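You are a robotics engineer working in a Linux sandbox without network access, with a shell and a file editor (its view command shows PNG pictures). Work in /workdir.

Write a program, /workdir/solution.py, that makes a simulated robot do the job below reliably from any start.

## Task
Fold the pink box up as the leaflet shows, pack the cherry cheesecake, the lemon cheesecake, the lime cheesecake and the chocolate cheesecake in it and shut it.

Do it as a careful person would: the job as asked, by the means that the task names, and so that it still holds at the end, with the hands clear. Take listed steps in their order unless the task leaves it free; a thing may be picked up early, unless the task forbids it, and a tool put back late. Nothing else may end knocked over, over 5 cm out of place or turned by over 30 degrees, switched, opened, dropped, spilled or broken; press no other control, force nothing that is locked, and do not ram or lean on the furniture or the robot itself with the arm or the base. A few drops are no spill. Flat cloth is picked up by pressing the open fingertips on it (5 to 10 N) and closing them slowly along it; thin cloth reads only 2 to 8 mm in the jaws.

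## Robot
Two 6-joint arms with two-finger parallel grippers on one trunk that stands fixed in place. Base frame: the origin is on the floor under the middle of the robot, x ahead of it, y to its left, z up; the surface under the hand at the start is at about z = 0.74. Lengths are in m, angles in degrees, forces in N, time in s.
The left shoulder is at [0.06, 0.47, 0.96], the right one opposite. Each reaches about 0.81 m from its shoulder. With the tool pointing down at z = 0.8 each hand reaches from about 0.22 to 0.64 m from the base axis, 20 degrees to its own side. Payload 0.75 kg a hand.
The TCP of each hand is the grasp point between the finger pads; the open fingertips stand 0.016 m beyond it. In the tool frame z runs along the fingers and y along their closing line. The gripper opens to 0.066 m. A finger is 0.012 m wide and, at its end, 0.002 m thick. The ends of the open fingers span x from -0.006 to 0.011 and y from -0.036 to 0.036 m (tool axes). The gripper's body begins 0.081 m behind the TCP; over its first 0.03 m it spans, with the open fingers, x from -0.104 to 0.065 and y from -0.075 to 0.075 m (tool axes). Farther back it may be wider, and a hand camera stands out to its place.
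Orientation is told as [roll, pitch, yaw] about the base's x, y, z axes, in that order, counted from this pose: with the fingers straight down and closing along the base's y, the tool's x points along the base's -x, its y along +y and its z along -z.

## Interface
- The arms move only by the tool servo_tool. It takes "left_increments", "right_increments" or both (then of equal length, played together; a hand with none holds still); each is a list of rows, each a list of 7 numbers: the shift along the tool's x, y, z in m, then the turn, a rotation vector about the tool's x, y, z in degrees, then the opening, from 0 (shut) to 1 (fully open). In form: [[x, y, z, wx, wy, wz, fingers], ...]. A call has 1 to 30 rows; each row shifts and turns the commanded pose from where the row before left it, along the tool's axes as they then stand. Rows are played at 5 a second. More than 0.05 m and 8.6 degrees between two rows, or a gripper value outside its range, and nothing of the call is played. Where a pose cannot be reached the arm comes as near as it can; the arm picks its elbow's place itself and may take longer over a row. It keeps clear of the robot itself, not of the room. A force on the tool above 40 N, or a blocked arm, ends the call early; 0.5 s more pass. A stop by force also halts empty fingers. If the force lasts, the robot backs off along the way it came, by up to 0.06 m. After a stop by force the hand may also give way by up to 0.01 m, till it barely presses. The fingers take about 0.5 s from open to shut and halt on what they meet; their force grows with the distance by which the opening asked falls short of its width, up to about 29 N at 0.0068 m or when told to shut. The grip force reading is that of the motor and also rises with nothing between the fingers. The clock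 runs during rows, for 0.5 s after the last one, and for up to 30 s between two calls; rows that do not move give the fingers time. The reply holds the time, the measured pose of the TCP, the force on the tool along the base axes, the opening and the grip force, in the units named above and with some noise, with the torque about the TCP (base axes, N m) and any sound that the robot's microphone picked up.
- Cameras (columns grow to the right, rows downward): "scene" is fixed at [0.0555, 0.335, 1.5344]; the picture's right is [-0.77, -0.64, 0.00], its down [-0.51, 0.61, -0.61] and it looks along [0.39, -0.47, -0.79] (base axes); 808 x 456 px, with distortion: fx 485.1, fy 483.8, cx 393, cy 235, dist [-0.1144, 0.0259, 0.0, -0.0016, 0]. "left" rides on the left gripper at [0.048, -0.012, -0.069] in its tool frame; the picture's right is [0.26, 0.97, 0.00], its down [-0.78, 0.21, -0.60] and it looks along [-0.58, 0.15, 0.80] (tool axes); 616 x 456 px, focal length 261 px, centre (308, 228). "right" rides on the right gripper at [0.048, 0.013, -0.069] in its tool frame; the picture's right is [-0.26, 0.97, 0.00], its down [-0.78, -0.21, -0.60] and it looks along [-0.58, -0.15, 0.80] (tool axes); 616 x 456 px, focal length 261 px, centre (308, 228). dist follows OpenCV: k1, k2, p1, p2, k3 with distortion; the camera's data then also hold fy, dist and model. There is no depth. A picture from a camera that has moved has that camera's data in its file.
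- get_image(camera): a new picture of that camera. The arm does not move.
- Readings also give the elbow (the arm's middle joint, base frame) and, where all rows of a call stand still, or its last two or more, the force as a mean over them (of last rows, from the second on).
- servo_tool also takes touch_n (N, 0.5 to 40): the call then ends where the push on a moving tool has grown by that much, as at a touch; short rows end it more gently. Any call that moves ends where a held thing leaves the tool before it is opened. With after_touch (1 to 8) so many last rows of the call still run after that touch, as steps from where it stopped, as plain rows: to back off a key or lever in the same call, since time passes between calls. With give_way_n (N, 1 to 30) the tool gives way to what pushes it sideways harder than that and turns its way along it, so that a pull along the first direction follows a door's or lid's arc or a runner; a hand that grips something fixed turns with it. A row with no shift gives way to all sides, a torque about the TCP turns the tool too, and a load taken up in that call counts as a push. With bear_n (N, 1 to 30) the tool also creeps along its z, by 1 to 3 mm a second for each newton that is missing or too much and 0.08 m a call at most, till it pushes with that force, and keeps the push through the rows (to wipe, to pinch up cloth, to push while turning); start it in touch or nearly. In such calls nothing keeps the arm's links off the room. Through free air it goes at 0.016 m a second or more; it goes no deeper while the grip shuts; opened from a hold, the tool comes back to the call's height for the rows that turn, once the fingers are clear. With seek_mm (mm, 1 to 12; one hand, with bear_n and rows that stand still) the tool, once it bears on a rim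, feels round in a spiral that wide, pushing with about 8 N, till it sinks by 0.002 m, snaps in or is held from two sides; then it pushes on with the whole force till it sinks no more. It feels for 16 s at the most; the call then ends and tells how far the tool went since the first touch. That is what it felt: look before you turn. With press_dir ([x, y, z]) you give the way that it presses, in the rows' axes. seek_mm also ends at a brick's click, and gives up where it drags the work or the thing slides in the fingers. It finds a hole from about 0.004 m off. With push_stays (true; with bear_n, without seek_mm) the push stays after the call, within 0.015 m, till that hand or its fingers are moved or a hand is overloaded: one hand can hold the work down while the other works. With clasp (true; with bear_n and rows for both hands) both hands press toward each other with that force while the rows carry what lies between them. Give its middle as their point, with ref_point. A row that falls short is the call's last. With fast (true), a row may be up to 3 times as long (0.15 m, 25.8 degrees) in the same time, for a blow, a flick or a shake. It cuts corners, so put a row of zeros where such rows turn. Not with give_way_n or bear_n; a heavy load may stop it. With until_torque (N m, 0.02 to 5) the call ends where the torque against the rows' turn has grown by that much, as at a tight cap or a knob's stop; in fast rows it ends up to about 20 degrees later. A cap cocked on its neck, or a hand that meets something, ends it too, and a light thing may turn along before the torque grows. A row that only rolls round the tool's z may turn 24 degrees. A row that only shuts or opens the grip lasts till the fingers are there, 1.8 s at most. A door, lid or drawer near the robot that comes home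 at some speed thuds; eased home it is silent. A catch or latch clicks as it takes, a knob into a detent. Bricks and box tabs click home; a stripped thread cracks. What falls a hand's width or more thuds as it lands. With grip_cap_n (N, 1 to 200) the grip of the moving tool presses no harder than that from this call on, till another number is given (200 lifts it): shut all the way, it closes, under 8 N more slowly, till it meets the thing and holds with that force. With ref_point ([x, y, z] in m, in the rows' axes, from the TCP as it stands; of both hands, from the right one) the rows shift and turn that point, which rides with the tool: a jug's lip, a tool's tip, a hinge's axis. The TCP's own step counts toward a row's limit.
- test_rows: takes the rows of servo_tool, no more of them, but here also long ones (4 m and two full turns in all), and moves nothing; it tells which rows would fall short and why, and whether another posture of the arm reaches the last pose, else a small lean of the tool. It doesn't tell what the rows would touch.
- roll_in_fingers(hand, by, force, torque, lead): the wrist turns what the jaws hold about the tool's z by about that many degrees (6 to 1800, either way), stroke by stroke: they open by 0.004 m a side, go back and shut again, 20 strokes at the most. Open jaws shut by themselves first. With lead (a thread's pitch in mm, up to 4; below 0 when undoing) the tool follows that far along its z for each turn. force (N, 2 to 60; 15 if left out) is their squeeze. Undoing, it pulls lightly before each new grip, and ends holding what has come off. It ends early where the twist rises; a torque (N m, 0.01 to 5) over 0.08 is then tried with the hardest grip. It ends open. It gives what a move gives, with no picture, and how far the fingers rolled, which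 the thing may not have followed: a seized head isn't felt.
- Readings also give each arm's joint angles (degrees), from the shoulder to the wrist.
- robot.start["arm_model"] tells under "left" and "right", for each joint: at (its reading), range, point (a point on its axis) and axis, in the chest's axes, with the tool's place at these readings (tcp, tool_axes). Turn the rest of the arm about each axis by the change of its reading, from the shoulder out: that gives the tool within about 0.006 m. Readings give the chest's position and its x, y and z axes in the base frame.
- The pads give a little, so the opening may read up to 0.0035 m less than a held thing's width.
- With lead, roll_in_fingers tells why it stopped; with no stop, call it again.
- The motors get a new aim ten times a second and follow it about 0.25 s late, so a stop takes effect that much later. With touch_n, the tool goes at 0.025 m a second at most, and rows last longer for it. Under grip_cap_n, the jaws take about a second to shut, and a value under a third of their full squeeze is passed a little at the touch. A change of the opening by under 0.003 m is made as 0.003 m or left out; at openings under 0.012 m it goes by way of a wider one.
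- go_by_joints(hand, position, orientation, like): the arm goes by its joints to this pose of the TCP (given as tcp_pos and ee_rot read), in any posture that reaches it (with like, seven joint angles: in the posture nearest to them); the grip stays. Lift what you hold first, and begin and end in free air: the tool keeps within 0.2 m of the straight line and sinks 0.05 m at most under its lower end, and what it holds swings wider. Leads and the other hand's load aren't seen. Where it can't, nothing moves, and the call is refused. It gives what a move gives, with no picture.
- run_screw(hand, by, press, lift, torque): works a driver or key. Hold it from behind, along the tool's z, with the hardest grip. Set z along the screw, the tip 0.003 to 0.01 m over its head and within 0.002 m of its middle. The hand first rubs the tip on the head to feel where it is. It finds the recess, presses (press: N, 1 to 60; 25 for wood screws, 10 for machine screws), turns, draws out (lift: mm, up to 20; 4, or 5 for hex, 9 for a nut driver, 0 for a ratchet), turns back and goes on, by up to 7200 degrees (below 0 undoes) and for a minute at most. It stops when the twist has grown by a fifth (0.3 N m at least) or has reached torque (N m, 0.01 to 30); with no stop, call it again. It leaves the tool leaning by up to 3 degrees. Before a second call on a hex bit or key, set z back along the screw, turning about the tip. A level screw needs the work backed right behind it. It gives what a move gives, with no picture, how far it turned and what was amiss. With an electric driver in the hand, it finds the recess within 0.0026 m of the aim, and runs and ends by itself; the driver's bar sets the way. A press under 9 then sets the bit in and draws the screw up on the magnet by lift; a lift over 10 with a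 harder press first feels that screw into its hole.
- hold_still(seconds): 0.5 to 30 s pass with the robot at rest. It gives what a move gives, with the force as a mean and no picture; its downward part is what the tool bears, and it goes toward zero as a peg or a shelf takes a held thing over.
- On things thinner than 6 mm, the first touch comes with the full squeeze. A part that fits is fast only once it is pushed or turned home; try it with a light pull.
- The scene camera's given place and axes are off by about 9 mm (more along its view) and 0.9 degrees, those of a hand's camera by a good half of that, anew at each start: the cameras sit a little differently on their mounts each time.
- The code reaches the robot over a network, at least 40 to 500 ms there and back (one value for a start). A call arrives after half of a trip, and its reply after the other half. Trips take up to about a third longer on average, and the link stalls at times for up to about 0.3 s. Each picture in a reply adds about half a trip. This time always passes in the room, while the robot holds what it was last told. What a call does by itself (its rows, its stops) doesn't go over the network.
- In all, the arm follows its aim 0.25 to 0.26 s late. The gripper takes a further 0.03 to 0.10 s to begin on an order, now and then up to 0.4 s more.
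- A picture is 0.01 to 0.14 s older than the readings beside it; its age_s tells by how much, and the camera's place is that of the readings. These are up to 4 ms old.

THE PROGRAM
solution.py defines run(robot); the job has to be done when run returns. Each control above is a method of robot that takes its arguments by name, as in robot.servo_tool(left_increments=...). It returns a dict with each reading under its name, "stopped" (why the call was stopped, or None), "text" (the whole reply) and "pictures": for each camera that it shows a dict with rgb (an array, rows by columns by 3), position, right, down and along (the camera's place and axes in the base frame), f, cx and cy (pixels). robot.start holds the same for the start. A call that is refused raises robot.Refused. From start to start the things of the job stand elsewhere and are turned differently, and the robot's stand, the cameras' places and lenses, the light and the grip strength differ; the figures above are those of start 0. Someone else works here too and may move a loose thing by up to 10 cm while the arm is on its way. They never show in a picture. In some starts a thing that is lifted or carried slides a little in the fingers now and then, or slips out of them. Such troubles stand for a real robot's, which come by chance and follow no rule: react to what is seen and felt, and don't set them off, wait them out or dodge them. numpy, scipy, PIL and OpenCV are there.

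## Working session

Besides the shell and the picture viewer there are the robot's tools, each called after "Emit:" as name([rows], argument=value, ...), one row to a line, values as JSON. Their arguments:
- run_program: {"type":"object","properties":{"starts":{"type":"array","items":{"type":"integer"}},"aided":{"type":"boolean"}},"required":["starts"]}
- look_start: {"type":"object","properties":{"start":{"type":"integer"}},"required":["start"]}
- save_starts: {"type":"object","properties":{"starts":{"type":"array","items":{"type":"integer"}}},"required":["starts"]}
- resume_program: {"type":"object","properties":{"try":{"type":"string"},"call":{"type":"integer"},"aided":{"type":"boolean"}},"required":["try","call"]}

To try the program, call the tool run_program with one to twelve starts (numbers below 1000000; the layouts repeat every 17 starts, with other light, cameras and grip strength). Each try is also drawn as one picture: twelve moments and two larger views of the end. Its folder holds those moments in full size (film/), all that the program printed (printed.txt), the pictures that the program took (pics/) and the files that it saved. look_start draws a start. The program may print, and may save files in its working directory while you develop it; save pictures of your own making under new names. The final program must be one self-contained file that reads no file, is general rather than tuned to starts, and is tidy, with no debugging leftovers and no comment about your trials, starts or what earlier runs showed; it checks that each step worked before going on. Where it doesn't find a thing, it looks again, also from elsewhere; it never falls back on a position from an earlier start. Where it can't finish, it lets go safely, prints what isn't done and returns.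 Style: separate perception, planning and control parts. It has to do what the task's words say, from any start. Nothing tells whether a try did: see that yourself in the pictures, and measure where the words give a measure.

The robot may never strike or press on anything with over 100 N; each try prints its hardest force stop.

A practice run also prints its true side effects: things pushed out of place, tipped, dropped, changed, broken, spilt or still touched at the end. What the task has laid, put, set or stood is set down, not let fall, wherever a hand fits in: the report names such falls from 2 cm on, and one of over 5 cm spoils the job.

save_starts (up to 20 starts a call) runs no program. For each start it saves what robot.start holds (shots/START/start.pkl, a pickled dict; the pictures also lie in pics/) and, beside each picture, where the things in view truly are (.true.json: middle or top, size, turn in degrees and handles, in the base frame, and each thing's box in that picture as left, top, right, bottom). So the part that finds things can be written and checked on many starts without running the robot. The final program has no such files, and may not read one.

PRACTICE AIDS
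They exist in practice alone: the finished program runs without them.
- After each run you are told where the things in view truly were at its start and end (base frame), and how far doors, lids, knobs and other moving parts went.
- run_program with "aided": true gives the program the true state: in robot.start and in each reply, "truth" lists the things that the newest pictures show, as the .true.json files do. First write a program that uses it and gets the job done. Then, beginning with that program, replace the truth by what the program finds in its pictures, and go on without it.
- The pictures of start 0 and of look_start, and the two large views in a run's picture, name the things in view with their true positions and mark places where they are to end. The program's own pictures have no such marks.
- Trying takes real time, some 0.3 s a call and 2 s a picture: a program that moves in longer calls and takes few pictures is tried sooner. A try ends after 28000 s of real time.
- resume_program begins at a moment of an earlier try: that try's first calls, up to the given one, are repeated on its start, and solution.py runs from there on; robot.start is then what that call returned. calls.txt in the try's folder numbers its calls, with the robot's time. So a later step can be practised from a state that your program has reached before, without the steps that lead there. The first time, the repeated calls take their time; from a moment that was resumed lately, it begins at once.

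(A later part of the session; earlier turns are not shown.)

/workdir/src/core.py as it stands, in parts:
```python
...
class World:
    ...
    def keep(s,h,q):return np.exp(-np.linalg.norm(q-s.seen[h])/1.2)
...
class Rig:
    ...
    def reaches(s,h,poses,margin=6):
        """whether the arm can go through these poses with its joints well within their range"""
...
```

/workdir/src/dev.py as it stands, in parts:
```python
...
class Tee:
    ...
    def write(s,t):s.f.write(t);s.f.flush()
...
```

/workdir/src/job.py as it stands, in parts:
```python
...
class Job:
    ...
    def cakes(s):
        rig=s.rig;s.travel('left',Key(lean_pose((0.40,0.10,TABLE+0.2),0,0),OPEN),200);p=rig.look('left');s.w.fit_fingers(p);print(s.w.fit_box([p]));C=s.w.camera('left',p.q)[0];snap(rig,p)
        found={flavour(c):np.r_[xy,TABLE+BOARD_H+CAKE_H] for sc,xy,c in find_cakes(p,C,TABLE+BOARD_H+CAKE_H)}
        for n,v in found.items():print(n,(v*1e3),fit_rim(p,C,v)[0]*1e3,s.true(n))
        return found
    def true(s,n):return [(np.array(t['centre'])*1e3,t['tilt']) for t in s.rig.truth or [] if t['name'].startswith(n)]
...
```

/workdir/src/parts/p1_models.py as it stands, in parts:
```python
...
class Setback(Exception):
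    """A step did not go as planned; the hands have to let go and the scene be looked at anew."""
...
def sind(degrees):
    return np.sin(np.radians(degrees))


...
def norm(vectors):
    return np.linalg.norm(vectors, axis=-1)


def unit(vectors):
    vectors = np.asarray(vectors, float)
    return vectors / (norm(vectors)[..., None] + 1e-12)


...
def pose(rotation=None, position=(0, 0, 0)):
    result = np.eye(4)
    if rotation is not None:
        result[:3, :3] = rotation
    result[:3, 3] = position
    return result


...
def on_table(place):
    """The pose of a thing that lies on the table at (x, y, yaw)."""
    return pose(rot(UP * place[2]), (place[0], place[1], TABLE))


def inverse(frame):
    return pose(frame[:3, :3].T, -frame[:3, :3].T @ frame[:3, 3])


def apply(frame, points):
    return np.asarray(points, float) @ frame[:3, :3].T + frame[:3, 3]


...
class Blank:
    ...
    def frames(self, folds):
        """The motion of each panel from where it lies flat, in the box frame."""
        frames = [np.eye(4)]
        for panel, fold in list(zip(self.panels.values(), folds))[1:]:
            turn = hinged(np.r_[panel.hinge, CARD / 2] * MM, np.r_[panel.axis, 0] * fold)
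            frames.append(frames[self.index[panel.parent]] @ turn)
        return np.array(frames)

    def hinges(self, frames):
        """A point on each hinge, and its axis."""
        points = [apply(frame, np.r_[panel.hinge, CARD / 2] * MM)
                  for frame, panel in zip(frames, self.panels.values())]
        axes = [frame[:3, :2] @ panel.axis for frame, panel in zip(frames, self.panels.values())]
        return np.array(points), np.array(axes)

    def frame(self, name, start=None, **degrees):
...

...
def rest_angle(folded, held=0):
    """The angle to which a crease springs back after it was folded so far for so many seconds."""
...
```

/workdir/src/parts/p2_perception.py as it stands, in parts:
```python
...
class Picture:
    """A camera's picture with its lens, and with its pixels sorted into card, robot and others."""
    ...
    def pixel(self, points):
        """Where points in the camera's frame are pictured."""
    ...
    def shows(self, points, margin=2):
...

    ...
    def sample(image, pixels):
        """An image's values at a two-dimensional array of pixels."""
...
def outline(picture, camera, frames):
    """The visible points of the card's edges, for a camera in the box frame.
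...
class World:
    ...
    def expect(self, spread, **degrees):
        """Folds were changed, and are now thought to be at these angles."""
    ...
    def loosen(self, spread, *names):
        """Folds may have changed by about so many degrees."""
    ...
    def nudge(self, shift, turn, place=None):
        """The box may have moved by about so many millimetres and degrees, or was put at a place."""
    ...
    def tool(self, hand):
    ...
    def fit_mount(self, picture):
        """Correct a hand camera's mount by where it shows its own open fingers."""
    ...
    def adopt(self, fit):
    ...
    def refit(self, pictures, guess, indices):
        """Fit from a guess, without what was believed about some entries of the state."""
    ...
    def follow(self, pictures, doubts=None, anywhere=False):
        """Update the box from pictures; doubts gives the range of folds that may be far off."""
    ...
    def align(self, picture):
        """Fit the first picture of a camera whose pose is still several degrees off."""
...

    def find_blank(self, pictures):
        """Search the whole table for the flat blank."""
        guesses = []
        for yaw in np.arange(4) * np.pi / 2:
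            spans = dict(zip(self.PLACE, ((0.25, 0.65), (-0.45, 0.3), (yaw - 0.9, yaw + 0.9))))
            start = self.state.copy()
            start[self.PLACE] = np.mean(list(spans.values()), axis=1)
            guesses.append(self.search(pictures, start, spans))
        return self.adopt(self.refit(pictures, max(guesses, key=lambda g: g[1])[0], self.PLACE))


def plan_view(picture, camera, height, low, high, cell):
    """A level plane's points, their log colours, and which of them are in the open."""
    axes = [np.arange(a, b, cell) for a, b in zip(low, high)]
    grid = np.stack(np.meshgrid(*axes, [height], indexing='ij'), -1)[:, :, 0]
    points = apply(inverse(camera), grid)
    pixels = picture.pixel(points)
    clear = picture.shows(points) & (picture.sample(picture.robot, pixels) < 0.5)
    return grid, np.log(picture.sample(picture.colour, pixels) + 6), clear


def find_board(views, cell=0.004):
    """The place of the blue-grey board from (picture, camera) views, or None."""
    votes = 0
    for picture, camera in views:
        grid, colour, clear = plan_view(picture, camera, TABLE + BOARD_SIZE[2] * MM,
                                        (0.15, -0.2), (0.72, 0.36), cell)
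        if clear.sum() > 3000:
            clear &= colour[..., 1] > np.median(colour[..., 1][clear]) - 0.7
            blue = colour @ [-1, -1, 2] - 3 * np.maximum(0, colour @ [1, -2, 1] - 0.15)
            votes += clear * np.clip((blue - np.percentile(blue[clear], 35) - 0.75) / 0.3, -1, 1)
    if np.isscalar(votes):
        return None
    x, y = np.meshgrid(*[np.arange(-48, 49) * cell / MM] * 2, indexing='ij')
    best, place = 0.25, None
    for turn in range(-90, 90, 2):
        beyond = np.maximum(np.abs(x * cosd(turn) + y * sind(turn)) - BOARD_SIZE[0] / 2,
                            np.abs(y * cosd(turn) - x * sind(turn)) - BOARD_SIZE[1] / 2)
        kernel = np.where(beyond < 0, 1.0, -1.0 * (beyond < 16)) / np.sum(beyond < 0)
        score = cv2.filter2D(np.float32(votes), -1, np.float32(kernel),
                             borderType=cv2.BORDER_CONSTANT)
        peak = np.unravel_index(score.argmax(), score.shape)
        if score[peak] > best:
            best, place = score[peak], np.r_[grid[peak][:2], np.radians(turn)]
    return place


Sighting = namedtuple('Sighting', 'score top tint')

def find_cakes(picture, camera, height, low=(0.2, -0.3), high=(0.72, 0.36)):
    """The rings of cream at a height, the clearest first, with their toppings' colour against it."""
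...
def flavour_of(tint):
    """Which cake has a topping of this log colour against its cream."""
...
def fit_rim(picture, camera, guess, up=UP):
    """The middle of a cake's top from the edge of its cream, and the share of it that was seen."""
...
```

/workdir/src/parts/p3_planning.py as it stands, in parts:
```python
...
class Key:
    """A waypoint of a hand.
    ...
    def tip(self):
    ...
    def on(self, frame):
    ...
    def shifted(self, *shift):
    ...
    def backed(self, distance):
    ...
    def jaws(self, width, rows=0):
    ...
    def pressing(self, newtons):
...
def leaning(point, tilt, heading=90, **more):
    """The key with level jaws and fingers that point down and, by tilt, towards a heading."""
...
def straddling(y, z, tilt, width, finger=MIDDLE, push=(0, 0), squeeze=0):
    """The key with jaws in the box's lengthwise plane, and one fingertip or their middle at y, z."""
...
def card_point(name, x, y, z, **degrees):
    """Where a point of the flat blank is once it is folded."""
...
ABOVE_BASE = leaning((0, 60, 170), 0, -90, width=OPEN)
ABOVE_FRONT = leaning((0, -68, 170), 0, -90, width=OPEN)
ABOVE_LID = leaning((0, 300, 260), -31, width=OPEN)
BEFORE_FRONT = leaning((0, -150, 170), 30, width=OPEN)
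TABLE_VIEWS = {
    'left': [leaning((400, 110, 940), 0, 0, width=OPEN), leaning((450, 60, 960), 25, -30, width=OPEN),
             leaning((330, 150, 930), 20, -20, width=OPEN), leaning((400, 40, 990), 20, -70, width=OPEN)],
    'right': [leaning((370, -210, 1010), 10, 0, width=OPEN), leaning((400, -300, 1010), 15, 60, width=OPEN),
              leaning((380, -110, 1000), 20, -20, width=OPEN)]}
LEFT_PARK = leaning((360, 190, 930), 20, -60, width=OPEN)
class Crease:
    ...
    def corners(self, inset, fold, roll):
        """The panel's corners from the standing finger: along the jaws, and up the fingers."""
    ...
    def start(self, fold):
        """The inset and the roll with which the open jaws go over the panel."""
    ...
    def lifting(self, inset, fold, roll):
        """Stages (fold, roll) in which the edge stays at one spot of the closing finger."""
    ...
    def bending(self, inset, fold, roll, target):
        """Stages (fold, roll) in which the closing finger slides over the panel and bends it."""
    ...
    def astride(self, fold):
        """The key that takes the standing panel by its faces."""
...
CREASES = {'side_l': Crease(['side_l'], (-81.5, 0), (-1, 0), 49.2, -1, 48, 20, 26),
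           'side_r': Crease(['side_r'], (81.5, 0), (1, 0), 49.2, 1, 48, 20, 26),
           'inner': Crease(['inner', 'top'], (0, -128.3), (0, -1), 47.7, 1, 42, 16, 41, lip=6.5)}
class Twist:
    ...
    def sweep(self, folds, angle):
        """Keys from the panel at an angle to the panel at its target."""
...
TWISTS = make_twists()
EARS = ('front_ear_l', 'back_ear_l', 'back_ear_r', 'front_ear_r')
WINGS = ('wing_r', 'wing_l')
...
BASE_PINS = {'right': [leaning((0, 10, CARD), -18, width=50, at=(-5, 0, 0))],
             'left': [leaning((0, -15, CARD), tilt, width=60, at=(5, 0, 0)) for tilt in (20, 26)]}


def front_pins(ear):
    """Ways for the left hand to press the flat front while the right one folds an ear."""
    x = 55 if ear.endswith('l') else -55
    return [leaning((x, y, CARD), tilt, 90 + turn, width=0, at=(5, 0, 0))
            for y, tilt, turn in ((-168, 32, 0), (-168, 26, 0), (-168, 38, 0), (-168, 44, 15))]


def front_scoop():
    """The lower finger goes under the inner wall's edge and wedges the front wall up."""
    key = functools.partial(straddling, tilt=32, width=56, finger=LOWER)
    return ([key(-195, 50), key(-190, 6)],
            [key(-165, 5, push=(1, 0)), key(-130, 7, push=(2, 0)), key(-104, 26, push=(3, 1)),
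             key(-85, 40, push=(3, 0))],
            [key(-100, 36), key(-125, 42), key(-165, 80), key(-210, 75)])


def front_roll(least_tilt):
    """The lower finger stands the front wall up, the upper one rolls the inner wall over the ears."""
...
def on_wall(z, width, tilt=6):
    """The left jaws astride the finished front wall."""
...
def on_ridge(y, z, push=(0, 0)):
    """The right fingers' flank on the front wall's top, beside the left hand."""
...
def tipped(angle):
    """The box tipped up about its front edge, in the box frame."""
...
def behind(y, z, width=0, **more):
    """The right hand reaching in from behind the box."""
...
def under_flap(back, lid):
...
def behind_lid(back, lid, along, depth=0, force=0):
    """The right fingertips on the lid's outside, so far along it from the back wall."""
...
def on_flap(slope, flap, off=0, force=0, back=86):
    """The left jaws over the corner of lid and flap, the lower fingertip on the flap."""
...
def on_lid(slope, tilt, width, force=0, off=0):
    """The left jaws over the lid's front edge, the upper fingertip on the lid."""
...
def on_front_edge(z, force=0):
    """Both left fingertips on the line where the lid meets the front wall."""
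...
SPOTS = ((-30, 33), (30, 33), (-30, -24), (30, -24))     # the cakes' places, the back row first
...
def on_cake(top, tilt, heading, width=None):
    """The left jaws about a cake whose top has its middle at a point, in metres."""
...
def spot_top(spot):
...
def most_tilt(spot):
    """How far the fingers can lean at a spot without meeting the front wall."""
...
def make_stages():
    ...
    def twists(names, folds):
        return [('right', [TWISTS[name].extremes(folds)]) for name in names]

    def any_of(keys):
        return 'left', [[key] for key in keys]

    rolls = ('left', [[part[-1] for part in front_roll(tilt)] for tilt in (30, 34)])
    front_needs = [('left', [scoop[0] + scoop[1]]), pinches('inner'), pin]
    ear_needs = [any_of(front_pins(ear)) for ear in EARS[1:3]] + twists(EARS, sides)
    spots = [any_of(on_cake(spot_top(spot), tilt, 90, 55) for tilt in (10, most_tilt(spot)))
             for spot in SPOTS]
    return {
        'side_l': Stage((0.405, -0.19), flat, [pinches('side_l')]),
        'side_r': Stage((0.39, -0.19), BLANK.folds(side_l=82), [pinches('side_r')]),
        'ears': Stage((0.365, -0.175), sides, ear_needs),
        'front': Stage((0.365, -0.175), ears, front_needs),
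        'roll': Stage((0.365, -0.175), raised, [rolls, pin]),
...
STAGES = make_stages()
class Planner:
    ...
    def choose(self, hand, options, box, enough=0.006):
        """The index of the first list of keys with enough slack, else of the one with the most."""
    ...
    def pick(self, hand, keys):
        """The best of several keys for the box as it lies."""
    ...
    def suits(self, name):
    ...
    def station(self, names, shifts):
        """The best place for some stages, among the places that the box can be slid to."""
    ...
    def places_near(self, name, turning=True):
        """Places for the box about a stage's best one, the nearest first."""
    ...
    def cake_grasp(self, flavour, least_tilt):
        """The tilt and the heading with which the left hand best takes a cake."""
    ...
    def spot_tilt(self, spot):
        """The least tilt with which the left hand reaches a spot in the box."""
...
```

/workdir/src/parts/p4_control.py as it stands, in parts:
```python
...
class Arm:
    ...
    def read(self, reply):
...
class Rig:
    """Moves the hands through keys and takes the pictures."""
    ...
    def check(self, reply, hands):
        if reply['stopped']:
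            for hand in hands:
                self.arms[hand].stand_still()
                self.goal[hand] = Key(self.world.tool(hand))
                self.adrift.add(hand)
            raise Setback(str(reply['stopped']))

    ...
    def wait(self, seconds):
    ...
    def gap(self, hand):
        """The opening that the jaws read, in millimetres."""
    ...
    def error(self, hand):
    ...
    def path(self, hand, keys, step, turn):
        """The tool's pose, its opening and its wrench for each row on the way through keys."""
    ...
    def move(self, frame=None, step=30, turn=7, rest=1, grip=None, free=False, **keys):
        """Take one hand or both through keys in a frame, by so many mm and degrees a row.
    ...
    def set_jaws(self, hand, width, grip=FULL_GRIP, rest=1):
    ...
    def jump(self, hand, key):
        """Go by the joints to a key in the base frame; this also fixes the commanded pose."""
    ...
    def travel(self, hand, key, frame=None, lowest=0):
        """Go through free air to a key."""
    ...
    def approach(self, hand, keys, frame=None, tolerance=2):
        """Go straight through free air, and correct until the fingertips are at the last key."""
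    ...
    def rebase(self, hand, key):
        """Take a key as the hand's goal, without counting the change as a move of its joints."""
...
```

```bash
cd /workdir/src/parts
python3 - <<'EOF'
s=open('p4_control.py').read()
s=s.replace("""                self.goal[hand] = Key(self.world.tool(hand))
                self.adrift.add(hand)
""","""                self.goal[hand] = Key(self.world.tool(hand))
            self.adrift = set(HANDS)
""")
open('p4_control.py','w').write(s)
EOF
cat > p5_job.py <<'EOF'


# ==================================================================================================
# The job: each step looks, acts and checks; after a setback it is taken up again from what is seen
# ==================================================================================================

class Job:
    """The steps of the leaflet, the packing and the shutting."""

    TRIES = 5

    def __init__(self, robot):
        self.rig = Rig(robot)
        self.world, self.planner = self.rig.world, self.rig.planner
        self.uncalibrated = set(HANDS)
        self.pins = {}                       # hand -> the key with which it presses the card down
        self.doubts = {}                     # fold -> its range, while its angle is unconfirmed
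        self.locked = False
        self.packed = {}                     # flavour -> spot

    def steps(self):
        step = functools.partial
        return [('find the box and the cakes', self.survey),
                ('raise the left side', step(self.raise_side, 'side_l')),
                ('raise the right side', step(self.raise_side, 'side_r')),
                ('fold the four ears', self.fold_ears),
                ('raise the front wall', self.raise_front),
                ('roll the inner wall over the ears', self.roll_front),
                ('raise the back wall', self.raise_back),
                ('fold the wings and the flap', self.fold_wings),
                *[(f'pack the {flavour} cheesecake', step(self.pack, flavour)) for flavour in FLAVOURS],
                ('shut the box', self.shut)]

    def run(self, first=0):
        steps = self.steps()
        for number, (title, action) in list(enumerate(steps))[first:]:
            if not self.persist(title, action):
                self.withdraw()
                print('Not done:', '; '.join(title for title, _ in steps[number:]))
                return
        self.withdraw()
        print('The box is folded, packed and shut.')

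    def persist(self, title, action):
        for attempt in range(self.TRIES):
            try:
                if attempt:
                    self.recover()
                action()
                return True
            except Setback as setback:
                print(f'{title}: {setback}')
        return False

    # ---- Looking ---------------------------------------------------------------------------------

    def look(self, camera):
        picture = self.rig.look(camera)
        if camera in self.uncalibrated and self.rig.gap(camera) > OPEN - 12 \
                and self.world.fit_mount(picture):
            self.uncalibrated.discard(camera)
        return picture

    def glance(self, hand):
        """Look from close by just before acting; returns the box frame."""
        before = self.world.place
        self.world.nudge(1, 0.3)
        if not self.world.follow([self.look(hand)]):
            raise Setback('the box is not as it was last seen')
        if norm(self.world.place[:2] - before[:2]) > 0.025:
            raise Setback('the box has moved')
        return self.world.box

    def inspect(self, hand, view):
        """Find the box's place and its doubtful folds from a viewpoint, or else from others."""
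        self.go_to_view(hand, view)
        if not self.world.follow([self.look(hand)], self.doubts, anywhere=True):
            self.search_box()
        self.doubts = {}

    def go_to_view(self, hand, view):
        """Go to a viewpoint in the box frame, or as near to it as the arm reaches."""
        key = view.on(self.world.box)
        back = unit((self.rig.arms[hand].kinematics.points[0] - key.tip) * [1, 1, 0])
        options = [key.shifted(*back * distance) for distance in range(0, 200, 25)]
        self.rig.travel(hand, options[self.planner.choose(hand, [[k] for k in options], np.eye(4))[0]])

    def search_box(self):
        self.release()
        for left, right in zip(TABLE_VIEWS['left'], TABLE_VIEWS['right']):
            self.rig.travel('right', right)
            self.rig.travel('left', left)
            pictures = [self.look(camera) for camera in ('right', 'left', 'scene')]
            if self.world.follow(pictures, self.doubts, anywhere=True):
                self.rig.travel('left', LEFT_PARK)
                return
        raise Setback('the box is not to be seen')

    def survey(self):
        rig, world = self.rig, self.world
        for left, right in zip(TABLE_VIEWS['left'], TABLE_VIEWS['right']):
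            rig.jump('right', right)
            rig.jump('left', left)
            scene = self.look('scene')
            if world.find_blank([self.look('right'), scene]):
                break
        else:
            raise Setback('the flat box is not to be seen')
        self.inspect('right', ABOVE_BASE)
        picture = self.look('left')
        world.align(picture)
        world.board = find_board([(p, world.camera(p)[0]) for p in (picture, scene)])
        self.search_cakes(FLAVOURS)
        rig.travel('left', LEFT_PARK)

    def search_cakes(self, wanted):
        """Look the table over until these cakes have been seen."""
        best, heights = {}, (BOARD_SIZE[2] + CAKE_HEIGHT, CAKE_HEIGHT)
        for view in TABLE_VIEWS['left']:
            self.rig.travel('left', view)
            picture = self.look('left')
            self.world.follow([picture])
            camera = self.world.camera(picture)[0]
            for height in heights:
                for sighting in find_cakes(picture, camera, TABLE + height * MM):
                    flavour = flavour_of(sighting.tint)
                    if flavour in wanted and sighting.score > best.get(flavour, 0):
                        best[flavour] = sighting.score
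                        self.world.cakes[flavour] = fit_rim(picture, camera, sighting.top)[0]
            if len(best) == len(wanted):
                return
        raise Setback('no cheesecake seen of ' + ', '.join(set(wanted) - set(best)))

    # ---- Holding the box down, letting go and moving it ------------------------------------------

    def pin(self, hand, options, force):
        """Press the card on the table with a hand's fingertips, unless it already does so."""
        if any(self.pins.get(hand) is option for option in options):
            return
        self.release(hand)
        key = self.planner.pick(hand, options)
        self.rig.travel(hand, key.raised(65).jaws(OPEN), self.world.box)
        box = self.glance(hand)
        self.rig.approach(hand, key.raised(9), box)
        self.pins[hand] = key
        self.rig.move(box, step=4, **{hand: [key.pressing(4), key.pressing(force)]})

    def release(self, *hands):
        """Take these hands, or both, off the card that they press."""
        for hand in hands or HANDS:
            if self.pins.pop(hand, None):
                goal = self.rig.goal[hand]
                self.rig.move(step=15, **{hand: [goal, goal.raised(85)]})

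    def let_go(self):
        """Open both hands where they are and draw them back, whatever they were doing."""
        self.pins = {}
        for hand in HANDS:
            goal = self.rig.goal[hand]
            if goal.tip[2] < TABLE + 0.22:
                wider = goal.jaws(min(OPEN, self.rig.gap(hand) + 16), rows=3)
                self.rig.move(step=12, grip=Rig.FULL_GRIP, **{hand: [wider, goal.backed(60)]})
        self.world.nudge(8, 3)

    def recover(self):
        self.let_go()
        if self.world.cakes:
            self.rig.travel('left', LEFT_PARK)
            self.inspect('right', ABOVE_LID if self.locked else ABOVE_BASE)

    def withdraw(self):
        """Leave the hands empty and clear of everything."""
        for action in (self.let_go, lambda: self.rig.travel('left', LEFT_PARK),
                       lambda: self.rig.travel('right', TABLE_VIEWS['right'][0])):
            try:
                action()
            except Setback as setback:
                print(f'withdraw: {setback}')

    def bring_box(self, name, *later):
        """See to it that the box lies where a stage can be done, and later ones too if possible."""
        for _ in range(3):
            if self.planner.suits(name):
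                return
            raised = [side for side in ('side_r', 'side_l') if self.world.angle(side) > 60]
            places = self.planner.places_near(name, turning=bool(raised))
            place, slack = self.planner.station((name, *later), places)
            if later and slack < 0.002:
                place, slack = self.planner.station([name], places)
            if place is None:
                raise Setback('there is no room to move the box within reach')
            if norm((place - self.world.place) * [1, 1, 0.15]) < 0.008:
                return
            self.release()
            if self.locked:
                self.slide_by_front(place)
            elif raised:
                self.slide_by_side(place, raised)
            else:
                self.drag(place)

    def way_to(self, place):
        """Box frames from where the box lies to a place."""
        count = int(norm((place - self.world.place) * [1, 1, 0.2]) / 0.01) + 2
        return [on_table(p) for p in np.linspace(self.world.place, place, count)[1:]]

    def drag(self, place):
        """Draw the flat blank along under two fingertips."""
        self.pin('right', BASE_PINS['right'], 9)
        key = self.pins['right'].pressing(9)
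        pull = 4 * unit(np.r_[place[:2] - self.world.place[:2], 0])
        keys = [key.on(box) for box in self.way_to(place)]
        self.rig.move(right=[replace(k, force=k.force + pull) for k in keys])
        self.world.nudge(15, 4, place)
        self.release()
        self.inspect('right', ABOVE_BASE)

    def slide_by_side(self, place, sides):
        rig, world = self.rig, self.world
        key = self.planner.pick('right', [CREASES[side].astride(world.angle(side)) for side in sides])
        rig.travel('left', LEFT_PARK)
        rig.travel('right', key.backed(50), world.box)
        rig.approach('right', key, self.glance('right'))
        self.grip_card('right')
        way = self.way_to(place)
        rig.move(right=[key.jaws(0).on(box) for box in way])
        world.nudge(8, 3, place)
        rig.move(way[-1], step=15, right=[key.jaws(40, rows=3), key.backed(60)])
        self.inspect('right', ABOVE_BASE)

    def grip_front(self, grip):
        """Take the finished front wall between the left fingers."""
        rig = self.rig
        key = self.planner.pick('left', [on_wall(22, 36, tilt) for tilt in (6, 10, 14)])
        self.inspect('left', BEFORE_FRONT)
        rig.travel('left', key.raised(55), self.world.box)
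        rig.approach('left', key, self.glance('left'))
        rig.set_jaws('left', 0, grip, rest=3)
        if not 6 < rig.gap('left') < 16:
            raise Setback('the front wall is not between the fingers')
        return key

    def slide_by_front(self, place):
        key = self.grip_front(8)
        way = self.way_to(place)
        self.rig.move(left=[key.jaws(0).on(box) for box in way])
        self.world.nudge(6, 2, place)
        self.rig.move(way[-1], step=15, grip=Rig.FULL_GRIP, left=[key.jaws(36, rows=3), key.raised(70)])
        self.inspect('left', BEFORE_FRONT)

    def grip_card(self, hand):
        self.rig.set_jaws(hand, 0)
        if not 0.8 < self.rig.gap(hand) < 6:
            raise Setback('the card is not between the fingers')

    # ---- Folding ---------------------------------------------------------------------------------

    def stand(self, crease, inset, roll, press):
        """Set the standing finger on the card; returns the box frame as the finger felt it."""
        rig, box, key = self.rig, self.world.box, crease.key(inset, roll, OPEN)
        rig.approach('right', key.raised(7), box, tolerance=1)
        rig.move(box, step=3, right=[key.raised(1), key.pressing(5)])
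        box = pose(position=np.clip(rig.error('right'), -0.004, 0.004)) @ box
        rig.rebase('right', key.on(box))
        rig.move(box, right=key.pressing(press))
        return box

    def pinch(self, crease, target, held, press=22):
        """Pinch a panel's edge once, and fold it as far towards a target as the hold allows."""
        rig, world, name = self.rig, self.world, crease.hinges[0]
        fold = max(0, world.angle(*crease.hinges))
        above = crease.key(*crease.start(fold), OPEN).raised(crease.length * sind(fold) + 25)
        rig.travel('right', above, world.box)
        self.glance('right')
        fold = max(0, world.angle(*crease.hinges))
        inset, roll = crease.start(fold)
        box = self.stand(crease, inset, roll, press)
        self.doubts[name] = 0, 110
        world.nudge(8, 2)

        touching = functools.partial(crease.touching, inset)
        if fold - roll < 22:
            stages = crease.lifting(inset, fold, roll)
            rest = crease.rest(stages[-1][0])
            world.expect(8, **{name: rest})
            rig.move(box, rest=3, grip=11 if fold < crease.FLAT else 8,
                     right=touching(stages[0], press, 2).jaws(0, rows=4))
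            if rig.gap('right') < crease.width(inset, fold, roll) - 12:
                raise Setback("the finger missed the card's edge")
            rig.move(box, rest=4, right=[touching(stage, press, 3).jaws(0) for stage in stages[1:]])
            back = [stage for stage in stages[::-2] if stage[0] > rest]
            rig.move(box, right=[touching(stage, 16, 2).jaws(0) for stage in back])
        else:
            stages = crease.bending(inset, fold, roll, target)
            rest = crease.rest(target, held)
            world.expect(8, **{name: rest})
            keys = [touching(stage, press, 2) for stage in stages]
            overs = [angle - rolled - 85 for angle, rolled in stages]
            rig.move(box, turn=4, grip=Rig.FULL_GRIP, right=[
                key.jaws(key.width - (1 if over < 0 else 2 + over / 8)) for key, over in zip(keys, overs)])
            rig.wait(max(held, 0.5))
            back = [stage for stage in stages[-3::-2] if stage[0] > rest] or stages[:1]
            rig.move(box, right=[touching(stage, 14) for stage in back])

        roll = back[-1][1]
        upright = max(0, min(roll, rest - 60))
        width = min(OPEN, max(crease.width(inset, *back[-1]), rig.gap('right')) + 4)
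        wider = min(OPEN, max(width, crease.width(inset, rest, upright) + 12))
        loose, clear = crease.key(inset, roll, width), crease.key(inset, upright, wider)
        rig.move(box, step=15, grip=Rig.FULL_GRIP, right=[
            replace(loose.pressing(6), rows=2), loose.raised(4), replace(clear.raised(9), rows=3),
            clear.raised(65)])

    def crease_up(self, name, stages, view, target, held, wanted, least):
        """Pinch a panel until it stays at the wanted angle, or at last at the least that will do."""
        crease, full_pinches = CREASES[name], 0
        for _ in range(7):
            angle = self.world.angle(*crease.hinges)
            if angle > (wanted if full_pinches < 2 else least):
                return
            full_pinches += angle > 22
            self.bring_box(*stages)
            self.pinch(crease, target, held)
            self.inspect('right', view)
        raise Setback('the panel does not stay up')

    def raise_side(self, name):
        self.crease_up(name, [name], ABOVE_BASE, 143, 20, 76, 68)

    def twist(self, name):
        """Grip a panel by its faces, fold it over and ease it back to where it rests."""
        rig, world, twist = self.rig, self.world, TWISTS[name]
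        rig.travel('right', twist.key(world.folds).backed(45).jaws(26), world.box)
        box = self.glance('right')
        folds, rest = world.folds, rest_angle(twist.target, twist.held)
        rig.approach('right', twist.key(folds), box)
        self.doubts[name] = -20, 120
        world.nudge(4, 2)
        self.grip_card('right')
        world.loosen(30, name)
        rig.move(box, rest=4, right=twist.sweep(folds, world.angle(name)))
        if rig.gap('right') < 0.8:
            raise Setback('the card slipped from the fingers')
        world.expect(4, **{name: rest})
        if twist.held:
            rig.wait(twist.held)
        back = twist.sweep(folds, rest)[-2::-1]
        rig.move(box, step=12, right=back + [back[-1].jaws(20, rows=3), back[-1].backed(45)])

    def fold_ears(self):
        def open_ears():
            return [ear for ear in EARS if self.world.angle(ear) < TWISTS[ear].least]

        for ear in open_ears():
            self.bring_box('ears', 'front', 'roll')
            self.pin('left', FRONT_PINS[ear[-2:]], 14)
            self.twist(ear)
            self.world.loosen(2, 'side' + ear[-2:])
        self.release()
        self.rig.travel('left', LEFT_PARK)
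        self.inspect('right', ABOVE_BASE)
        if open_ears():
            raise Setback('an ear has sprung back')

    def raise_front(self):
        rig, world = self.rig, self.world
        if world.angle('front') > 25:
            return
        self.crease_up('inner', ('front', 'roll'), ABOVE_FRONT, 70, 0, 16, 14)
        self.bring_box('front', 'roll')
        self.pin('right', BASE_PINS['right'], 19)
        (above, low), wedge, away = front_scoop()
        rig.travel('left', above, world.box)
        box = self.glance('left')
        rig.approach('left', low, box)
        self.doubts.update(front=(0, 70), inner=(0, 60))
        rig.move(box, step=7, rest=4, left=wedge)
        rig.move(box, step=12, left=away)
        world.expect(6, front=35)
        world.loosen(4, 'inner', *EARS[::3])
        world.nudge(3, 1)
        self.inspect('left', BEFORE_FRONT)
        if world.angle('front') < 25:
            raise Setback('the front wall did not come up')

    def roll_front(self):
        rig, world = self.rig, self.world
        if not self.locked:
            self.bring_box('roll')
            self.pin('right', BASE_PINS['right'], 19)
            rolls = [front_roll(tilt) for tilt in (30, 32, 34, 37, 40)]
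            chosen = self.planner.choose('left', [sum(roll, []) for roll in rolls], world.box, 0)[0]
            begin, peck, ease, level, down = rolls[chosen]
            rig.travel('left', begin[0].backed(25), world.box)
            box = self.glance('left')
            self.doubts.update(front=(0, 95), top=(0, 90), inner=(0, 130))
            rig.approach('left', begin, box)
            world.expect(15, front=55, top=15, inner=60)
            rig.move(box, step=7, rest=12, left=peck)
            rig.move(box, step=10, left=ease)
            rig.move(box, step=6, rest=3, left=level)
            rig.move(box, step=4, rest=3, left=down)
            self.release('right')
            self.lock(self.draw_in(box))
        self.rig.travel('right', ABOVE_LID, world.box)
        self.inspect('left', BEFORE_FRONT)
        if abs(world.angle('front') - 90) > 10:
            self.locked = False
            raise Setback('the front wall does not stand')

    def draw_in(self, box):
        """Draw the box nearer by the half-rolled wall while the left hand comes upright."""
        way = -box[:3, 1] * [1, 1, 0]
        wish = dot(np.r_[STAGES['lock'].wish, TABLE] - box[:3, 3], way)
        distances = sorted(np.arange(0, 0.15, 0.01), key=lambda distance: abs(distance - wish - 0.01))
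        place = self.planner.station(['lock'], [self.world.place + d * way for d in distances])[0]
        if place is None:
            raise Setback('there is no room to draw the box within reach')
        half = on_table((self.world.place + place) / 2)
        self.rig.move(step=8, turn=3, grip=Rig.FULL_GRIP, left=[
            straddling(-72, 27, 18, 17).on(half), straddling(-73, 22, 9, 14).on(on_table(place))])
        self.world.nudge(4, 1, place)
        return self.world.box

    def lock(self, box):
        """Squeeze the double wall and press on its top until the tabs click."""
        rig, world = self.rig, self.world
        world.expect(5, front=90, top=45, inner=120, side_l=87, side_r=87)
        clicks, shut = rig.clicks, replace(on_wall(20, 0), rows=3)
        rig.move(box, rest=3, left=shut)
        rig.move(box, rest=3, grip=10, left=shut)
        if not 6 < rig.gap('left') < 16:
            raise Setback('the double wall is not between the fingers')
        rig.travel('right', on_ridge(-10, 100), box)
        rig.approach('right', [on_ridge(-77, 75), on_ridge(-77, 63)], box)
        rig.move(box, step=2, rest=5, right=[on_ridge(-77, 55, (0, -5)), on_ridge(-76, 52, (1, -15)),
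                                             on_ridge(-75, 50, (2, -24))])
        for grip in (3, Rig.FULL_GRIP) * 3:
            if rig.clicks == clicks:
                rig.move(box, rest=5, grip=grip, left=shut)
        rig.move(box, step=12, right=[on_ridge(-74, 56), on_ridge(-70, 75), on_ridge(0, 110)])
        if rig.clicks == clicks:
            world.expect(15, front=70, top=40, inner=90)
            raise Setback('the tabs did not click')
        self.locked = True
        world.expect(1, front=90, side_l=89, side_r=89, **dict.fromkeys(EARS, 90))
        world.expect(3, top=77, inner=102)
        self.doubts = {'front': (40, 95)}
        rig.move(box, step=15, grip=Rig.FULL_GRIP, left=[on_wall(20, 28).jaws(28, rows=3), on_wall(80, 28)])

    def raise_back(self):
        """Tip the box so that the right hand gets under the lid, and swing lid and back wall up."""
        rig, world = self.rig, self.world
        if world.angle('back') > 25:
            return
        self.bring_box('back', 'wings')
        self.inspect('right', ABOVE_LID)
        wall = self.grip_front(Rig.FULL_GRIP).jaws(0)
        box = world.box
        self.doubts.update(back=(0, 70), lid=(-10, 40))
        rig.travel('right', behind(345, 110), box)
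        rig.move(box, free=True, right=behind(345, 30))
        rig.move(box, left=[wall.on(tipped(angle)) for angle in (3, 6, 9)])
        rig.move(box, step=12, right=behind(288, 22))
        rig.move(box, step=15, left=[wall.on(tipped(angle)) for angle in (6, 3, 0)],
                 right=[under_flap(angle, 0) for angle in (10, 15, 20)])
        world.expect(8, back=36, lid=10)
        world.nudge(4, 1.5)
        rig.move(box, rest=3, right=[under_flap(angle, 8) for angle in range(20, 91, 7)])
        rig.move(box, rest=18, right=[under_flap(91, angle) for angle in (15, 22, 30)])
        rig.move(box, right=[under_flap(91, 20), under_flap(91, 10),
                             *[under_flap(angle, 5) for angle in range(85, 29, -8)],
                             behind(350, 125), behind(350, 220)])
        rig.move(box, step=15, left=[wall.jaws(30, rows=3), wall.jaws(30).raised(60)])
        self.inspect('right', ABOVE_LID)
        if world.angle('back') < 25:
            raise Setback('the back wall did not come up')

    def fold_wings(self):
        def unfolded():
            return [name for name in (*WINGS, 'flap') if self.world.angle(name) < TWISTS[name].least]

        for name in unfolded():
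            self.bring_box('wings')
            self.pin('left', BASE_PINS['left'], 15)
            self.doubts.update(back=(0, 60), lid=(-10, 40))
            self.twist(name)
            if name == 'flap':
                self.world.expect(6, back=min(self.world.angle('back'), 19))
            self.world.loosen(4, 'back', 'lid', 'flap', *WINGS)
            self.inspect('right', ABOVE_LID)
        if unfolded():
            raise Setback('a wing or the flap has sprung back')
        self.release()

    # ---- Packing and shutting --------------------------------------------------------------------

    def see_cake(self, flavour, near, reach):
        """The middle of a cake's top, seen by the left hand within reach of a point; or None."""
        picture = self.look('left')
        self.world.follow([picture])
        camera = self.world.camera(picture)[0]
        guesses = [s.top for s in find_cakes(picture, camera, near[2], near[:2] - reach - 0.03,
                                             near[:2] + reach + 0.03) if flavour_of(s.tint) == flavour]
        for guess in guesses + [near]:
            top, share = fit_rim(picture, camera, guess)
            if share > 0.4 and norm(top[:2] - near[:2]) < reach:
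                return top
        return None

    def free_spot(self, flavour):
        """Far cakes have to be held with leaning fingers, which suits the back row."""
        shoulder = self.rig.arms['left'].kinematics.points[0]
        waiting = sorted((name for name in FLAVOURS if name not in self.packed),
                         key=lambda name: -norm(self.world.cakes[name] - shoulder))
        return [spot for spot in SPOTS if spot not in self.packed.values()][waiting.index(flavour)]

    def pack(self, flavour):
        rig, world = self.rig, self.world
        self.bring_box('pack')
        self.search_cakes([flavour]) if flavour in self.doubtful_cakes or not self.packed else None
        self.doubtful_cakes.add(flavour)
        spot = self.free_spot(flavour)
        least = self.planner.spot_tilt(spot)
        tilt, heading = self.planner.cake_grasp(flavour, least)
        top = world.cakes[flavour]
        rig.travel('left', on_cake(top, tilt, heading, OPEN).raised(60))
        for height, reach in ((28, 0.03), (0, 0.01)):
            top = self.see_cake(flavour, top, reach)
            if top is None:
                raise Setback('the cake is not where it was seen')
            world.cakes[flavour] = top
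            key = on_cake(top, tilt, heading, OPEN)
            if height:
                rig.approach('left', key.raised(height), tolerance=1.5)
        rig.move(step=8, free=True, left=key)
        rig.set_jaws('left', 0, grip=4, rest=8)
        if not 34 < rig.gap('left') < 50:
            raise Setback('the cake is not between the fingers')
        del world.cakes[flavour]
        rig.move(step=12, left=key.jaws(0).raised(45))

        key = on_cake(spot_top(spot), max(least, min(tilt, most_tilt(spot))), 90, 0)
        rig.travel('left', key.raised(62), world.box, lowest=70)
        box = self.glance('left')
        if rig.gap('left') < 30:
            raise Setback('the cake slipped from the fingers')
        rig.approach('left', key.raised(30), box, tolerance=1.5)
        rig.move(box, step=7, rest=2, left=key.raised(-1))
        rig.move(box, left=key.raised(-1).jaws(55, rows=3))
        rig.move(box, step=12, left=key.jaws(55).raised(75))
        world.nudge(2, 1)
        top = self.see_cake(flavour, apply(box, spot_top(spot) + 0.0025 * UP), 0.015)
        if top is None:
            raise Setback('the cake is not on its spot')
        self.packed[flavour] = spot

    def swing_lid(self):
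        """Scoop the lid up from behind and lean it over until the flap hangs above the front wall."""
        rig, world = self.rig, self.world
        box, back, lid = world.box, world.angle('back'), world.angle('lid')
        _, y, z = card_point('lid', 0, 276.2, 0, back=back, lid=lid)
        under = max(12, z - 50)
        rig.travel('right', behind(y + 60, z + 60, OPEN), box)
        rig.move(box, free=True, right=[behind(y + 50, under, OPEN), behind(y - 15, under, OPEN)])
        self.doubts.update(back=(0, 95), lid=(0, 95))
        rig.move(box, step=15, right=[behind_lid(angle, lid, 128, (angle - 90) / 5)
                                      for angle in np.linspace(back, 90, 9)])
        rig.move(box, step=10, right=[
            behind_lid(90, angle, np.interp(angle, (10, 67), (128, 62)), force=angle / 22)
            for angle in np.linspace(min(lid + 8, 67), 67, 8)])
        world.expect(2, back=89)
        world.expect(4, lid=67)
        world.nudge(4, 1)

    def tuck(self):
        """Bend the flap in behind the front wall and press the lid down; the right hand backs the box."""
        rig, world = self.rig, self.world
        flap = world.angle('flap')
        rig.travel('left', on_flap(23, flap, 30, back=90), world.box)
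        box = self.glance('left')
        rig.approach('left', on_flap(23, flap, 8, back=90), box)
        rig.move(box, step=5, left=on_flap(23, flap + 5))
        rig.approach('right', [behind_lid(90, 67, 62, -25), behind(100, 90, OPEN),
                               behind(94, 38, OPEN, at=(5, 0, 0))], box)
        backing = [behind(84, 38, OPEN, force=(0, -force, 0), at=(5, 0, 0)) for force in (1, 2.5)]
        rig.move(box, step=5, right=backing[0])
        self.doubts['flap'] = 0, 110
        rig.move(box, step=5, rest=3, right=backing[1],
                 left=[on_flap(23, angle, force=(angle - 55) / 20) for angle in (70, 80, 90, 100, 106)])
        rig.move(box, rest=3, left=[on_flap(slope, np.interp(slope, (12, 17), (100, 106)), force=2.5)
                                    for slope in (20, 17, 14, 12)])
        rig.move(box, turn=5, rest=3, left=[on_lid(11, 30, 30, 2), on_lid(10, 10, 32, 2), on_lid(9, 3, 32, 2)])
        rig.move(box, step=4, rest=12, left=[on_lid(5, 3, 32, 3), on_lid(1, 3, 32, 5), on_lid(0, 3, 32, 12)])
        rig.move(box, step=6, left=[on_lid(0, 3, 32, off=5), on_lid(0, 3, 32, off=50)],
                 right=behind(110, 70, OPEN))
        world.expect(2, back=87, lid=92, flap=88)
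        world.nudge(4, 1)

    def is_shut(self):
        angle = self.world.angle
        return angle('back') > 80 and angle('back', 'lid') > 174 and angle('flap') > 70

    def shut(self):
        rig, world = self.rig, self.world
        if not self.is_shut():
            self.bring_box('pack')
            self.go_to_view('left', BEFORE_FRONT)
            self.inspect('right', ABOVE_LID)
            self.swing_lid()
            self.inspect('left', BEFORE_FRONT)
            self.tuck()
            self.inspect('left', BEFORE_FRONT)
        if not self.is_shut():
            raise Setback('the lid is not down')
        rig.travel('left', on_front_edge(90), world.box)
        box = self.glance('left')
        rig.approach('left', on_front_edge(61), box, tolerance=1)
        rig.move(box, step=3, rest=3, left=[on_front_edge(54, 4), on_front_edge(52, 24)])
        rig.wait(25)
        rig.move(box, step=10, left=[on_front_edge(54), on_front_edge(100)])
        self.doubts.update(back=(40, 95), lid=(40, 95))
        self.inspect('left', BEFORE_FRONT)
        if not self.is_shut():
            raise Setback('the lid has come up again')


def run(robot):
    Job(robot).run()
EOF
python3 - <<'EOF'
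s=open('p3_planning.py').read()
old=s[s.index("def front_pins(ear):"):s.index("def front_scoop():")]
s=s.replace(old,"")
s=s.replace("""for tilt in (20, 26)]}

""","""for tilt in (20, 26)]}
FRONT_PINS = {end: [leaning((x, -168, CARD), tilt, 90 + turn, width=0, at=(5, 0, 0))
                    for tilt, turn in ((32, 0), (26, 0), (38, 0), (44, 15))]
              for end, x in (('_l', 55), ('_r', -55))}

""")
s=s.replace("[any_of(front_pins(ear)) for ear in EARS[1:3]]","[any_of(keys) for keys in FRONT_PINS.values()]")
open('p3_planning.py','w').write(s)
s=open('p5_job.py').read()
s=s.replace("""        self.search_cakes([flavour]) if flavour in self.doubtful_cakes or not self.packed else None
        self.doubtful_cakes.add(flavour)
""","""        if flavour in self.tried or not self.packed:
            self.search_cakes([name for name in FLAVOURS if name not in self.packed])
        self.tried.add(flavour)
""")
s=s.replace("""        self.packed = {}                     # flavour -> spot
""","""        self.packed = {}                     # flavour -> spot
        self.tried = set()                   # cakes that have been reached for
""")
open('p5_job.py','w').write(s)
EOF
cat > /workdir/build.sh <<'EOF'
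#!/bin/bash
cd /workdir/src; cat parts/p[1-5]_*.py > final.py; python3 -m pyflakes final.py 2>/dev/null; python3 -c "import final"; wc -l final.py
EOF
chmod +x /workdir/build.sh; /workdir/build.sh
cat > /workdir/tmp/off1.py <<'EOF'
import sys,pickle,json,glob,time;sys.path.insert(0,'/workdir/src')
from final import *
np.set_printoptions(precision=1,suppress=True,linewidth=200)
class Fake:
    class Refused(Exception):pass
    def __init__(s,st):s.start=st
def truth(s):
    T={}
    for f in glob.glob(f'/workdir/shots/{s}/pics/*.true.json'):
        d=json.load(open(f))
        for t in (d if isinstance(d,list) else d.get('things',d)):T[t['name']]=t
    return T
def load(s):
    st=pickle.load(open(f'/workdir/shots/{s}/start.pkl','rb'));return Job(Fake(st)),st,truth(s)
if __name__=='__main__':
  for s in range(17):
    j,st,T=load(s);w=j.world;t0=time.time()
    P=[w.picture(c,st['pictures'][c]) for c in('right','scene','left')]
    m=w.fit_mount(P[0]),w.fit_mount(P[2]);ok=w.find_blank(P[:2]);f=w.fit(P[:2]);t1=time.time()-t0
    al=w.align(P[2]);f2=w.fit(P[2:])
    b=find_board([(p,w.camera(p)[0]) for p in P[1:]])
    print(s,m,ok,(w.place*[1e3,1e3,57.3])[:3],T['pink box']['centre'][:2],round(T['pink box']['yaw']%360),f.matched,f.edges,round(f.stray,3),'%.1fs'%t1,al,f2.matched,f2.edges,None if b is None else b*[1e3,1e3,57.3])
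EOF
cd /workdir; OMP_NUM_THREADS=1 python3 tmp/off1.py
```

```text
2331 final.py
0 (np.True_, np.False_) True [ 452.5 -182.5  161.1] [0.458, -0.188] 162 579 605 0.001 5.6s True 59 77 [414. 136. -20.]
1 (np.True_, np.True_) True [ 434.8 -236.3  167.6] [0.435, -0.234] 168 499 531 0.001 5.5s True 76 82 [482.  80.  -2.]
2 (np.True_, np.False_) True [ 419.9 -199.4  154.8] [0.412, -0.209] 155 541 562 0.001 5.4s True 71 72 [422.  68.   6.]
3 (np.True_, np.False_) True [398.6 -99.4 194.5] [0.395, -0.093] 195 558 597 0.003 5.6s True 51 65 [434. 148. -14.]
4 (np.True_, np.True_) True [ 411.8 -176.9  191.9] [0.416, -0.178] 192 450 482 0.003 5.6s True 60 70 [494.  80.  -8.]
5 (np.True_, np.True_) True [ 499.6 -270.4  184.3] [0.499, -0.268] 184 456 532 0.002 5.6s True 53 57 [410.  40.  -8.]
6 (np.True_, np.True_) True [ 414.4 -231.9  155.9] [0.414, -0.237] 155 471 512 0.006 5.5s True 63 63 [430.  88.  14.]
7 (np.True_, np.True_) True [ 422.4 -185.   168.2] [0.418, -0.184] 168 521 532 0.002 5.5s True 69 73 [402. 120.  10.]
8 (np.True_, np.False_) True [ 501.7 -206.1  193.9] [0.498, -0.206] 194 606 619 0.0 5.8s True 56 69 [442. 100.  -2.]
9 (np.True_, np.True_) True [ 386.9 -111.6  165.1] [0.382, -0.115] 165 596 660 0.003 5.7s True 77 85 [470. 144. -18.]
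10 (np.True_, np.True_) True [ 398.2 -241.3  167.3] [0.397, -0.239] 168 518 556 0.002 5.6s True 75 81 [410.  68.  24.]
11 (np.True_, np.False_) True [ 376.9 -147.1  180.1] [0.373, -0.142] 181 542 634 0.002 5.6s True 93 99 [426. 164.  -8.]
12 (np.True_, np.True_) True [ 530.2 -207.3  168.1] [0.522, -0.201] 168 565 622 0.001 5.7s False 0 0 [198. -44. -90.]
13 (np.True_, np.False_) False [0. 0. 0.] [0.401, -0.135] 169 0 372 1.0 5.5s False 0 0 [438. 164.  -2.]
14 (np.True_, np.True_) True [ 372.8 -216.3  166.9] [0.36, -0.215] 167 679 692 0.001 6.2s True 72 77 [434.  56. -26.]
15 (np.True_, np.True_) True [ 411.5 -206.6  205.2] [0.42, -0.208] 205 525 612 0.013 5.7s True 49 69 [406.  72.   4.]
16 (np.True_, np.False_) True [ 397.9 -141.2  185.8] [0.397, -0.145] 186 564 619 0.02 5.7s True 81 93 [414. 136.   2.]
```

```bash
cd /workdir/src/parts; wc -l *.py
python3 - <<'EOF'
s=open('p2_perception.py').read()
old=s[s.index("    def find_blank(self, pictures):"):s.index("def plan_view(")]
new='''    def find_blank(self, pictures, cell=0.005):
        """Search the whole table for the flat blank."""
        grid, votes = level_grid(TABLE, (0.1, -0.75), (0.85, 0.5), cell), 0
        for picture in pictures:
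            points = apply(inverse(self.camera(picture)[0]), grid)
            pixels = picture.pixel(points) / Picture.SHRINK
            votes += picture.shows(points) * picture.sample(picture.evidence, pixels)
        template = np.zeros((131, 131), np.float32)
        for piece in BLANK.pieces:
            cv2.fillConvexPoly(template, np.int32(np.round(piece.corners[:, ::-1] / cell + 65)), 1)
        guess = self.state.copy()
        guess[self.PLACE] = best_match(grid, votes, template, range(0, 360, 3))[0]
        return self.adopt(self.refit(pictures, guess, self.PLACE))


def level_grid(height, low, high, cell):
    axes = [np.arange(a, b, cell) for a, b in zip(low, high)]
    return np.stack(np.meshgrid(*axes, [height], indexing='ij'), -1)[:, :, 0]


def best_match(grid, votes, template, turns):
    """The place (x, y, yaw) at which a square template gathers the most votes, and how many."""
    best, middle = (None, -np.inf), (len(template) - 1) / 2
    for turn in turns:
        turned = cv2.warpAffine(template, cv2.getRotationMatrix2D((middle, middle), turn, 1),
                                template.shape)
        score = cv2.filter2D(np.float32(votes), -1, turned, borderType=cv2.BORDER_CONSTANT)
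        peak = np.unravel_index(score.argmax(), score.shape)
        if score[peak] > best[1]:
            best = np.r_[grid[peak][:2], np.radians(turn)], score[peak]
    return best


'''
s=s.replace(old,new)
s=s.replace("""    axes = [np.arange(a, b, cell) for a, b in zip(low, high)]
    grid = np.stack(np.meshgrid(*axes, [height], indexing='ij'), -1)[:, :, 0]
    points""","""    grid = level_grid(height, low, high, cell)
    points""")
old=s[s.index("    best, place = 0.25, None"):s.index("Sighting = ")]
new='''    beyond = np.maximum(np.abs(x) - BOARD_SIZE[0] / 2, np.abs(y) - BOARD_SIZE[1] / 2)
    template = np.where(beyond < 0, 1.0, -1.0 * (beyond < 16)) / np.sum(beyond < 0)
    place, score = best_match(grid, votes, np.float32(template), range(-90, 90, 2))
    return place if score > 0.45 else None


'''
s=s.replace(old,new)
open('p2_perception.py','w').write(s)
EOF
/workdir/build.sh; cd /workdir;  OMP_NUM_THREADS=1 python3 tmp/off1.py | cut -d' ' -f1,4-
```

```text
   334 p1_models.py
   581 p2_perception.py
   569 p3_planning.py
   216 p4_control.py
   631 p5_job.py
  2331 total
2345 final.py
0 True [ 452.2 -182.1  161.1] [0.458, -0.188] 162 579 605 0.001 2.5s True 59 77 [414. 136. -20.]
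1 True [ 434.9 -236.3  167.6] [0.435, -0.234] 168 499 531 0.001 2.5s True 76 82 [482.  80.  -2.]
2 True [ 419.2 -197.7  154.8] [0.412, -0.209] 155 541 562 0.001 2.2s True 71 72 [418.  68.   6.]
3 True [399.5 -99.9 194.5] [0.395, -0.093] 195 558 597 0.003 2.2s True 51 65 [430. 148. -14.]
4 True [ 411.8 -177.1  191.9] [0.416, -0.178] 192 450 482 0.003 2.3s True 60 70 [494.  80.  -8.]
5 True [ 500.  -271.   184.4] [0.499, -0.268] 184 456 532 0.001 2.5s True 53 57 [410.  40.  -8.]
6 True [ 414.3 -231.8  155.9] [0.414, -0.237] 155 471 512 0.006 2.2s True 63 63 [426.  88.  12.]
7 True [ 423.2 -185.8  168.3] [0.418, -0.184] 168 521 532 0.002 2.2s True 69 73 [402. 120.  10.]
8 True [ 502.3 -206.7  193.9] [0.498, -0.206] 194 606 619 0.0 2.3s True 56 69 [442. 100.  -2.]
9 True [ 386.6 -111.4  165.1] [0.382, -0.115] 165 596 660 0.003 2.3s True 77 85 [470. 144. -18.]
10 True [ 398.5 -241.6  167.3] [0.397, -0.239] 168 518 556 0.002 2.2s True 75 81 [410.  68.  24.]
11 True [ 378.  -148.   180.1] [0.373, -0.142] 181 543 634 0.002 2.4s True 93 99 [434. 160.  -8.]
12 True [ 530.3 -207.2  168.2] [0.522, -0.201] 168 565 622 0.001 2.4s False 0 0 None
13 False [0. 0. 0.] [0.401, -0.135] 169 0 372 1.0 2.2s False 0 0 [438. 164.  -4.]
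14 True [ 372.9 -216.4  166.9] [0.36, -0.215] 167 679 692 0.001 2.4s True 72 77 [434.  56. -26.]
15 True [ 411.3 -206.8  205.2] [0.42, -0.208] 205 525 612 0.013 2.2s True 49 69 [406.  72.   4.]
16 True [ 397.6 -141.2  185.8] [0.397, -0.145] 186 564 619 0.02 2.3s True 81 94 [414. 136.   2.]
```

```bash
cd /workdir; cat > tmp/t2.py <<'EOF'
from off1 import *
def overlay(w,p,state=None,z=1):
    state=w.state if state is None else state
    o=np.clip(p.colour[...,::-1]*1.2,0,255).astype(np.uint8);o=cv2.resize(o,None,fx=z,fy=z)
    L=outline(p,inverse(on_table(state[w.PLACE]))@w.camera(p,state)[0],BLANK.frames(state[w.FOLDS:]))
    for uv,ou in zip(L.pixel,L.outer):cv2.circle(o,tuple(((uv+.5)*z-.5).round().astype(int).tolist()),1,(0,255,0) if ou else (255,255,0),-1)
    return o
if __name__=='__main__':
    j,st,T=load(13);w=j.world
    P=[w.picture(c,st['pictures'][c]) for c in('right','scene')]
    w.fit_mount(P[0]);keep=[]
    ad=w.adopt;w.adopt=lambda f:keep.append(f)
    w.find_blank(P);f=keep[0];print(f.state[w.PLACE],f.matched,f.edges,f.stray,f.cover,[(p.card_pink,p.dark) for p in P])
    cv2.imwrite('tmp/m1.png',np.vstack([np.hstack([overlay(w,p,f.state) for p in P]),np.hstack([cv2.cvtColor(cv2.resize(((p.evidence+1)*127).astype(np.uint8),(p.width,p.height)),8) for p in P])]))
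EOF
python3 tmp/t2.py
```

```text
[ 0.4 -0.1  2.9] 576 655 0.05919477693144722 4094.125 [(np.float64(0.15999999999999998), np.float32(52.224976)), (np.float64(0.15999999999999998), np.float32(51.752663))]
```

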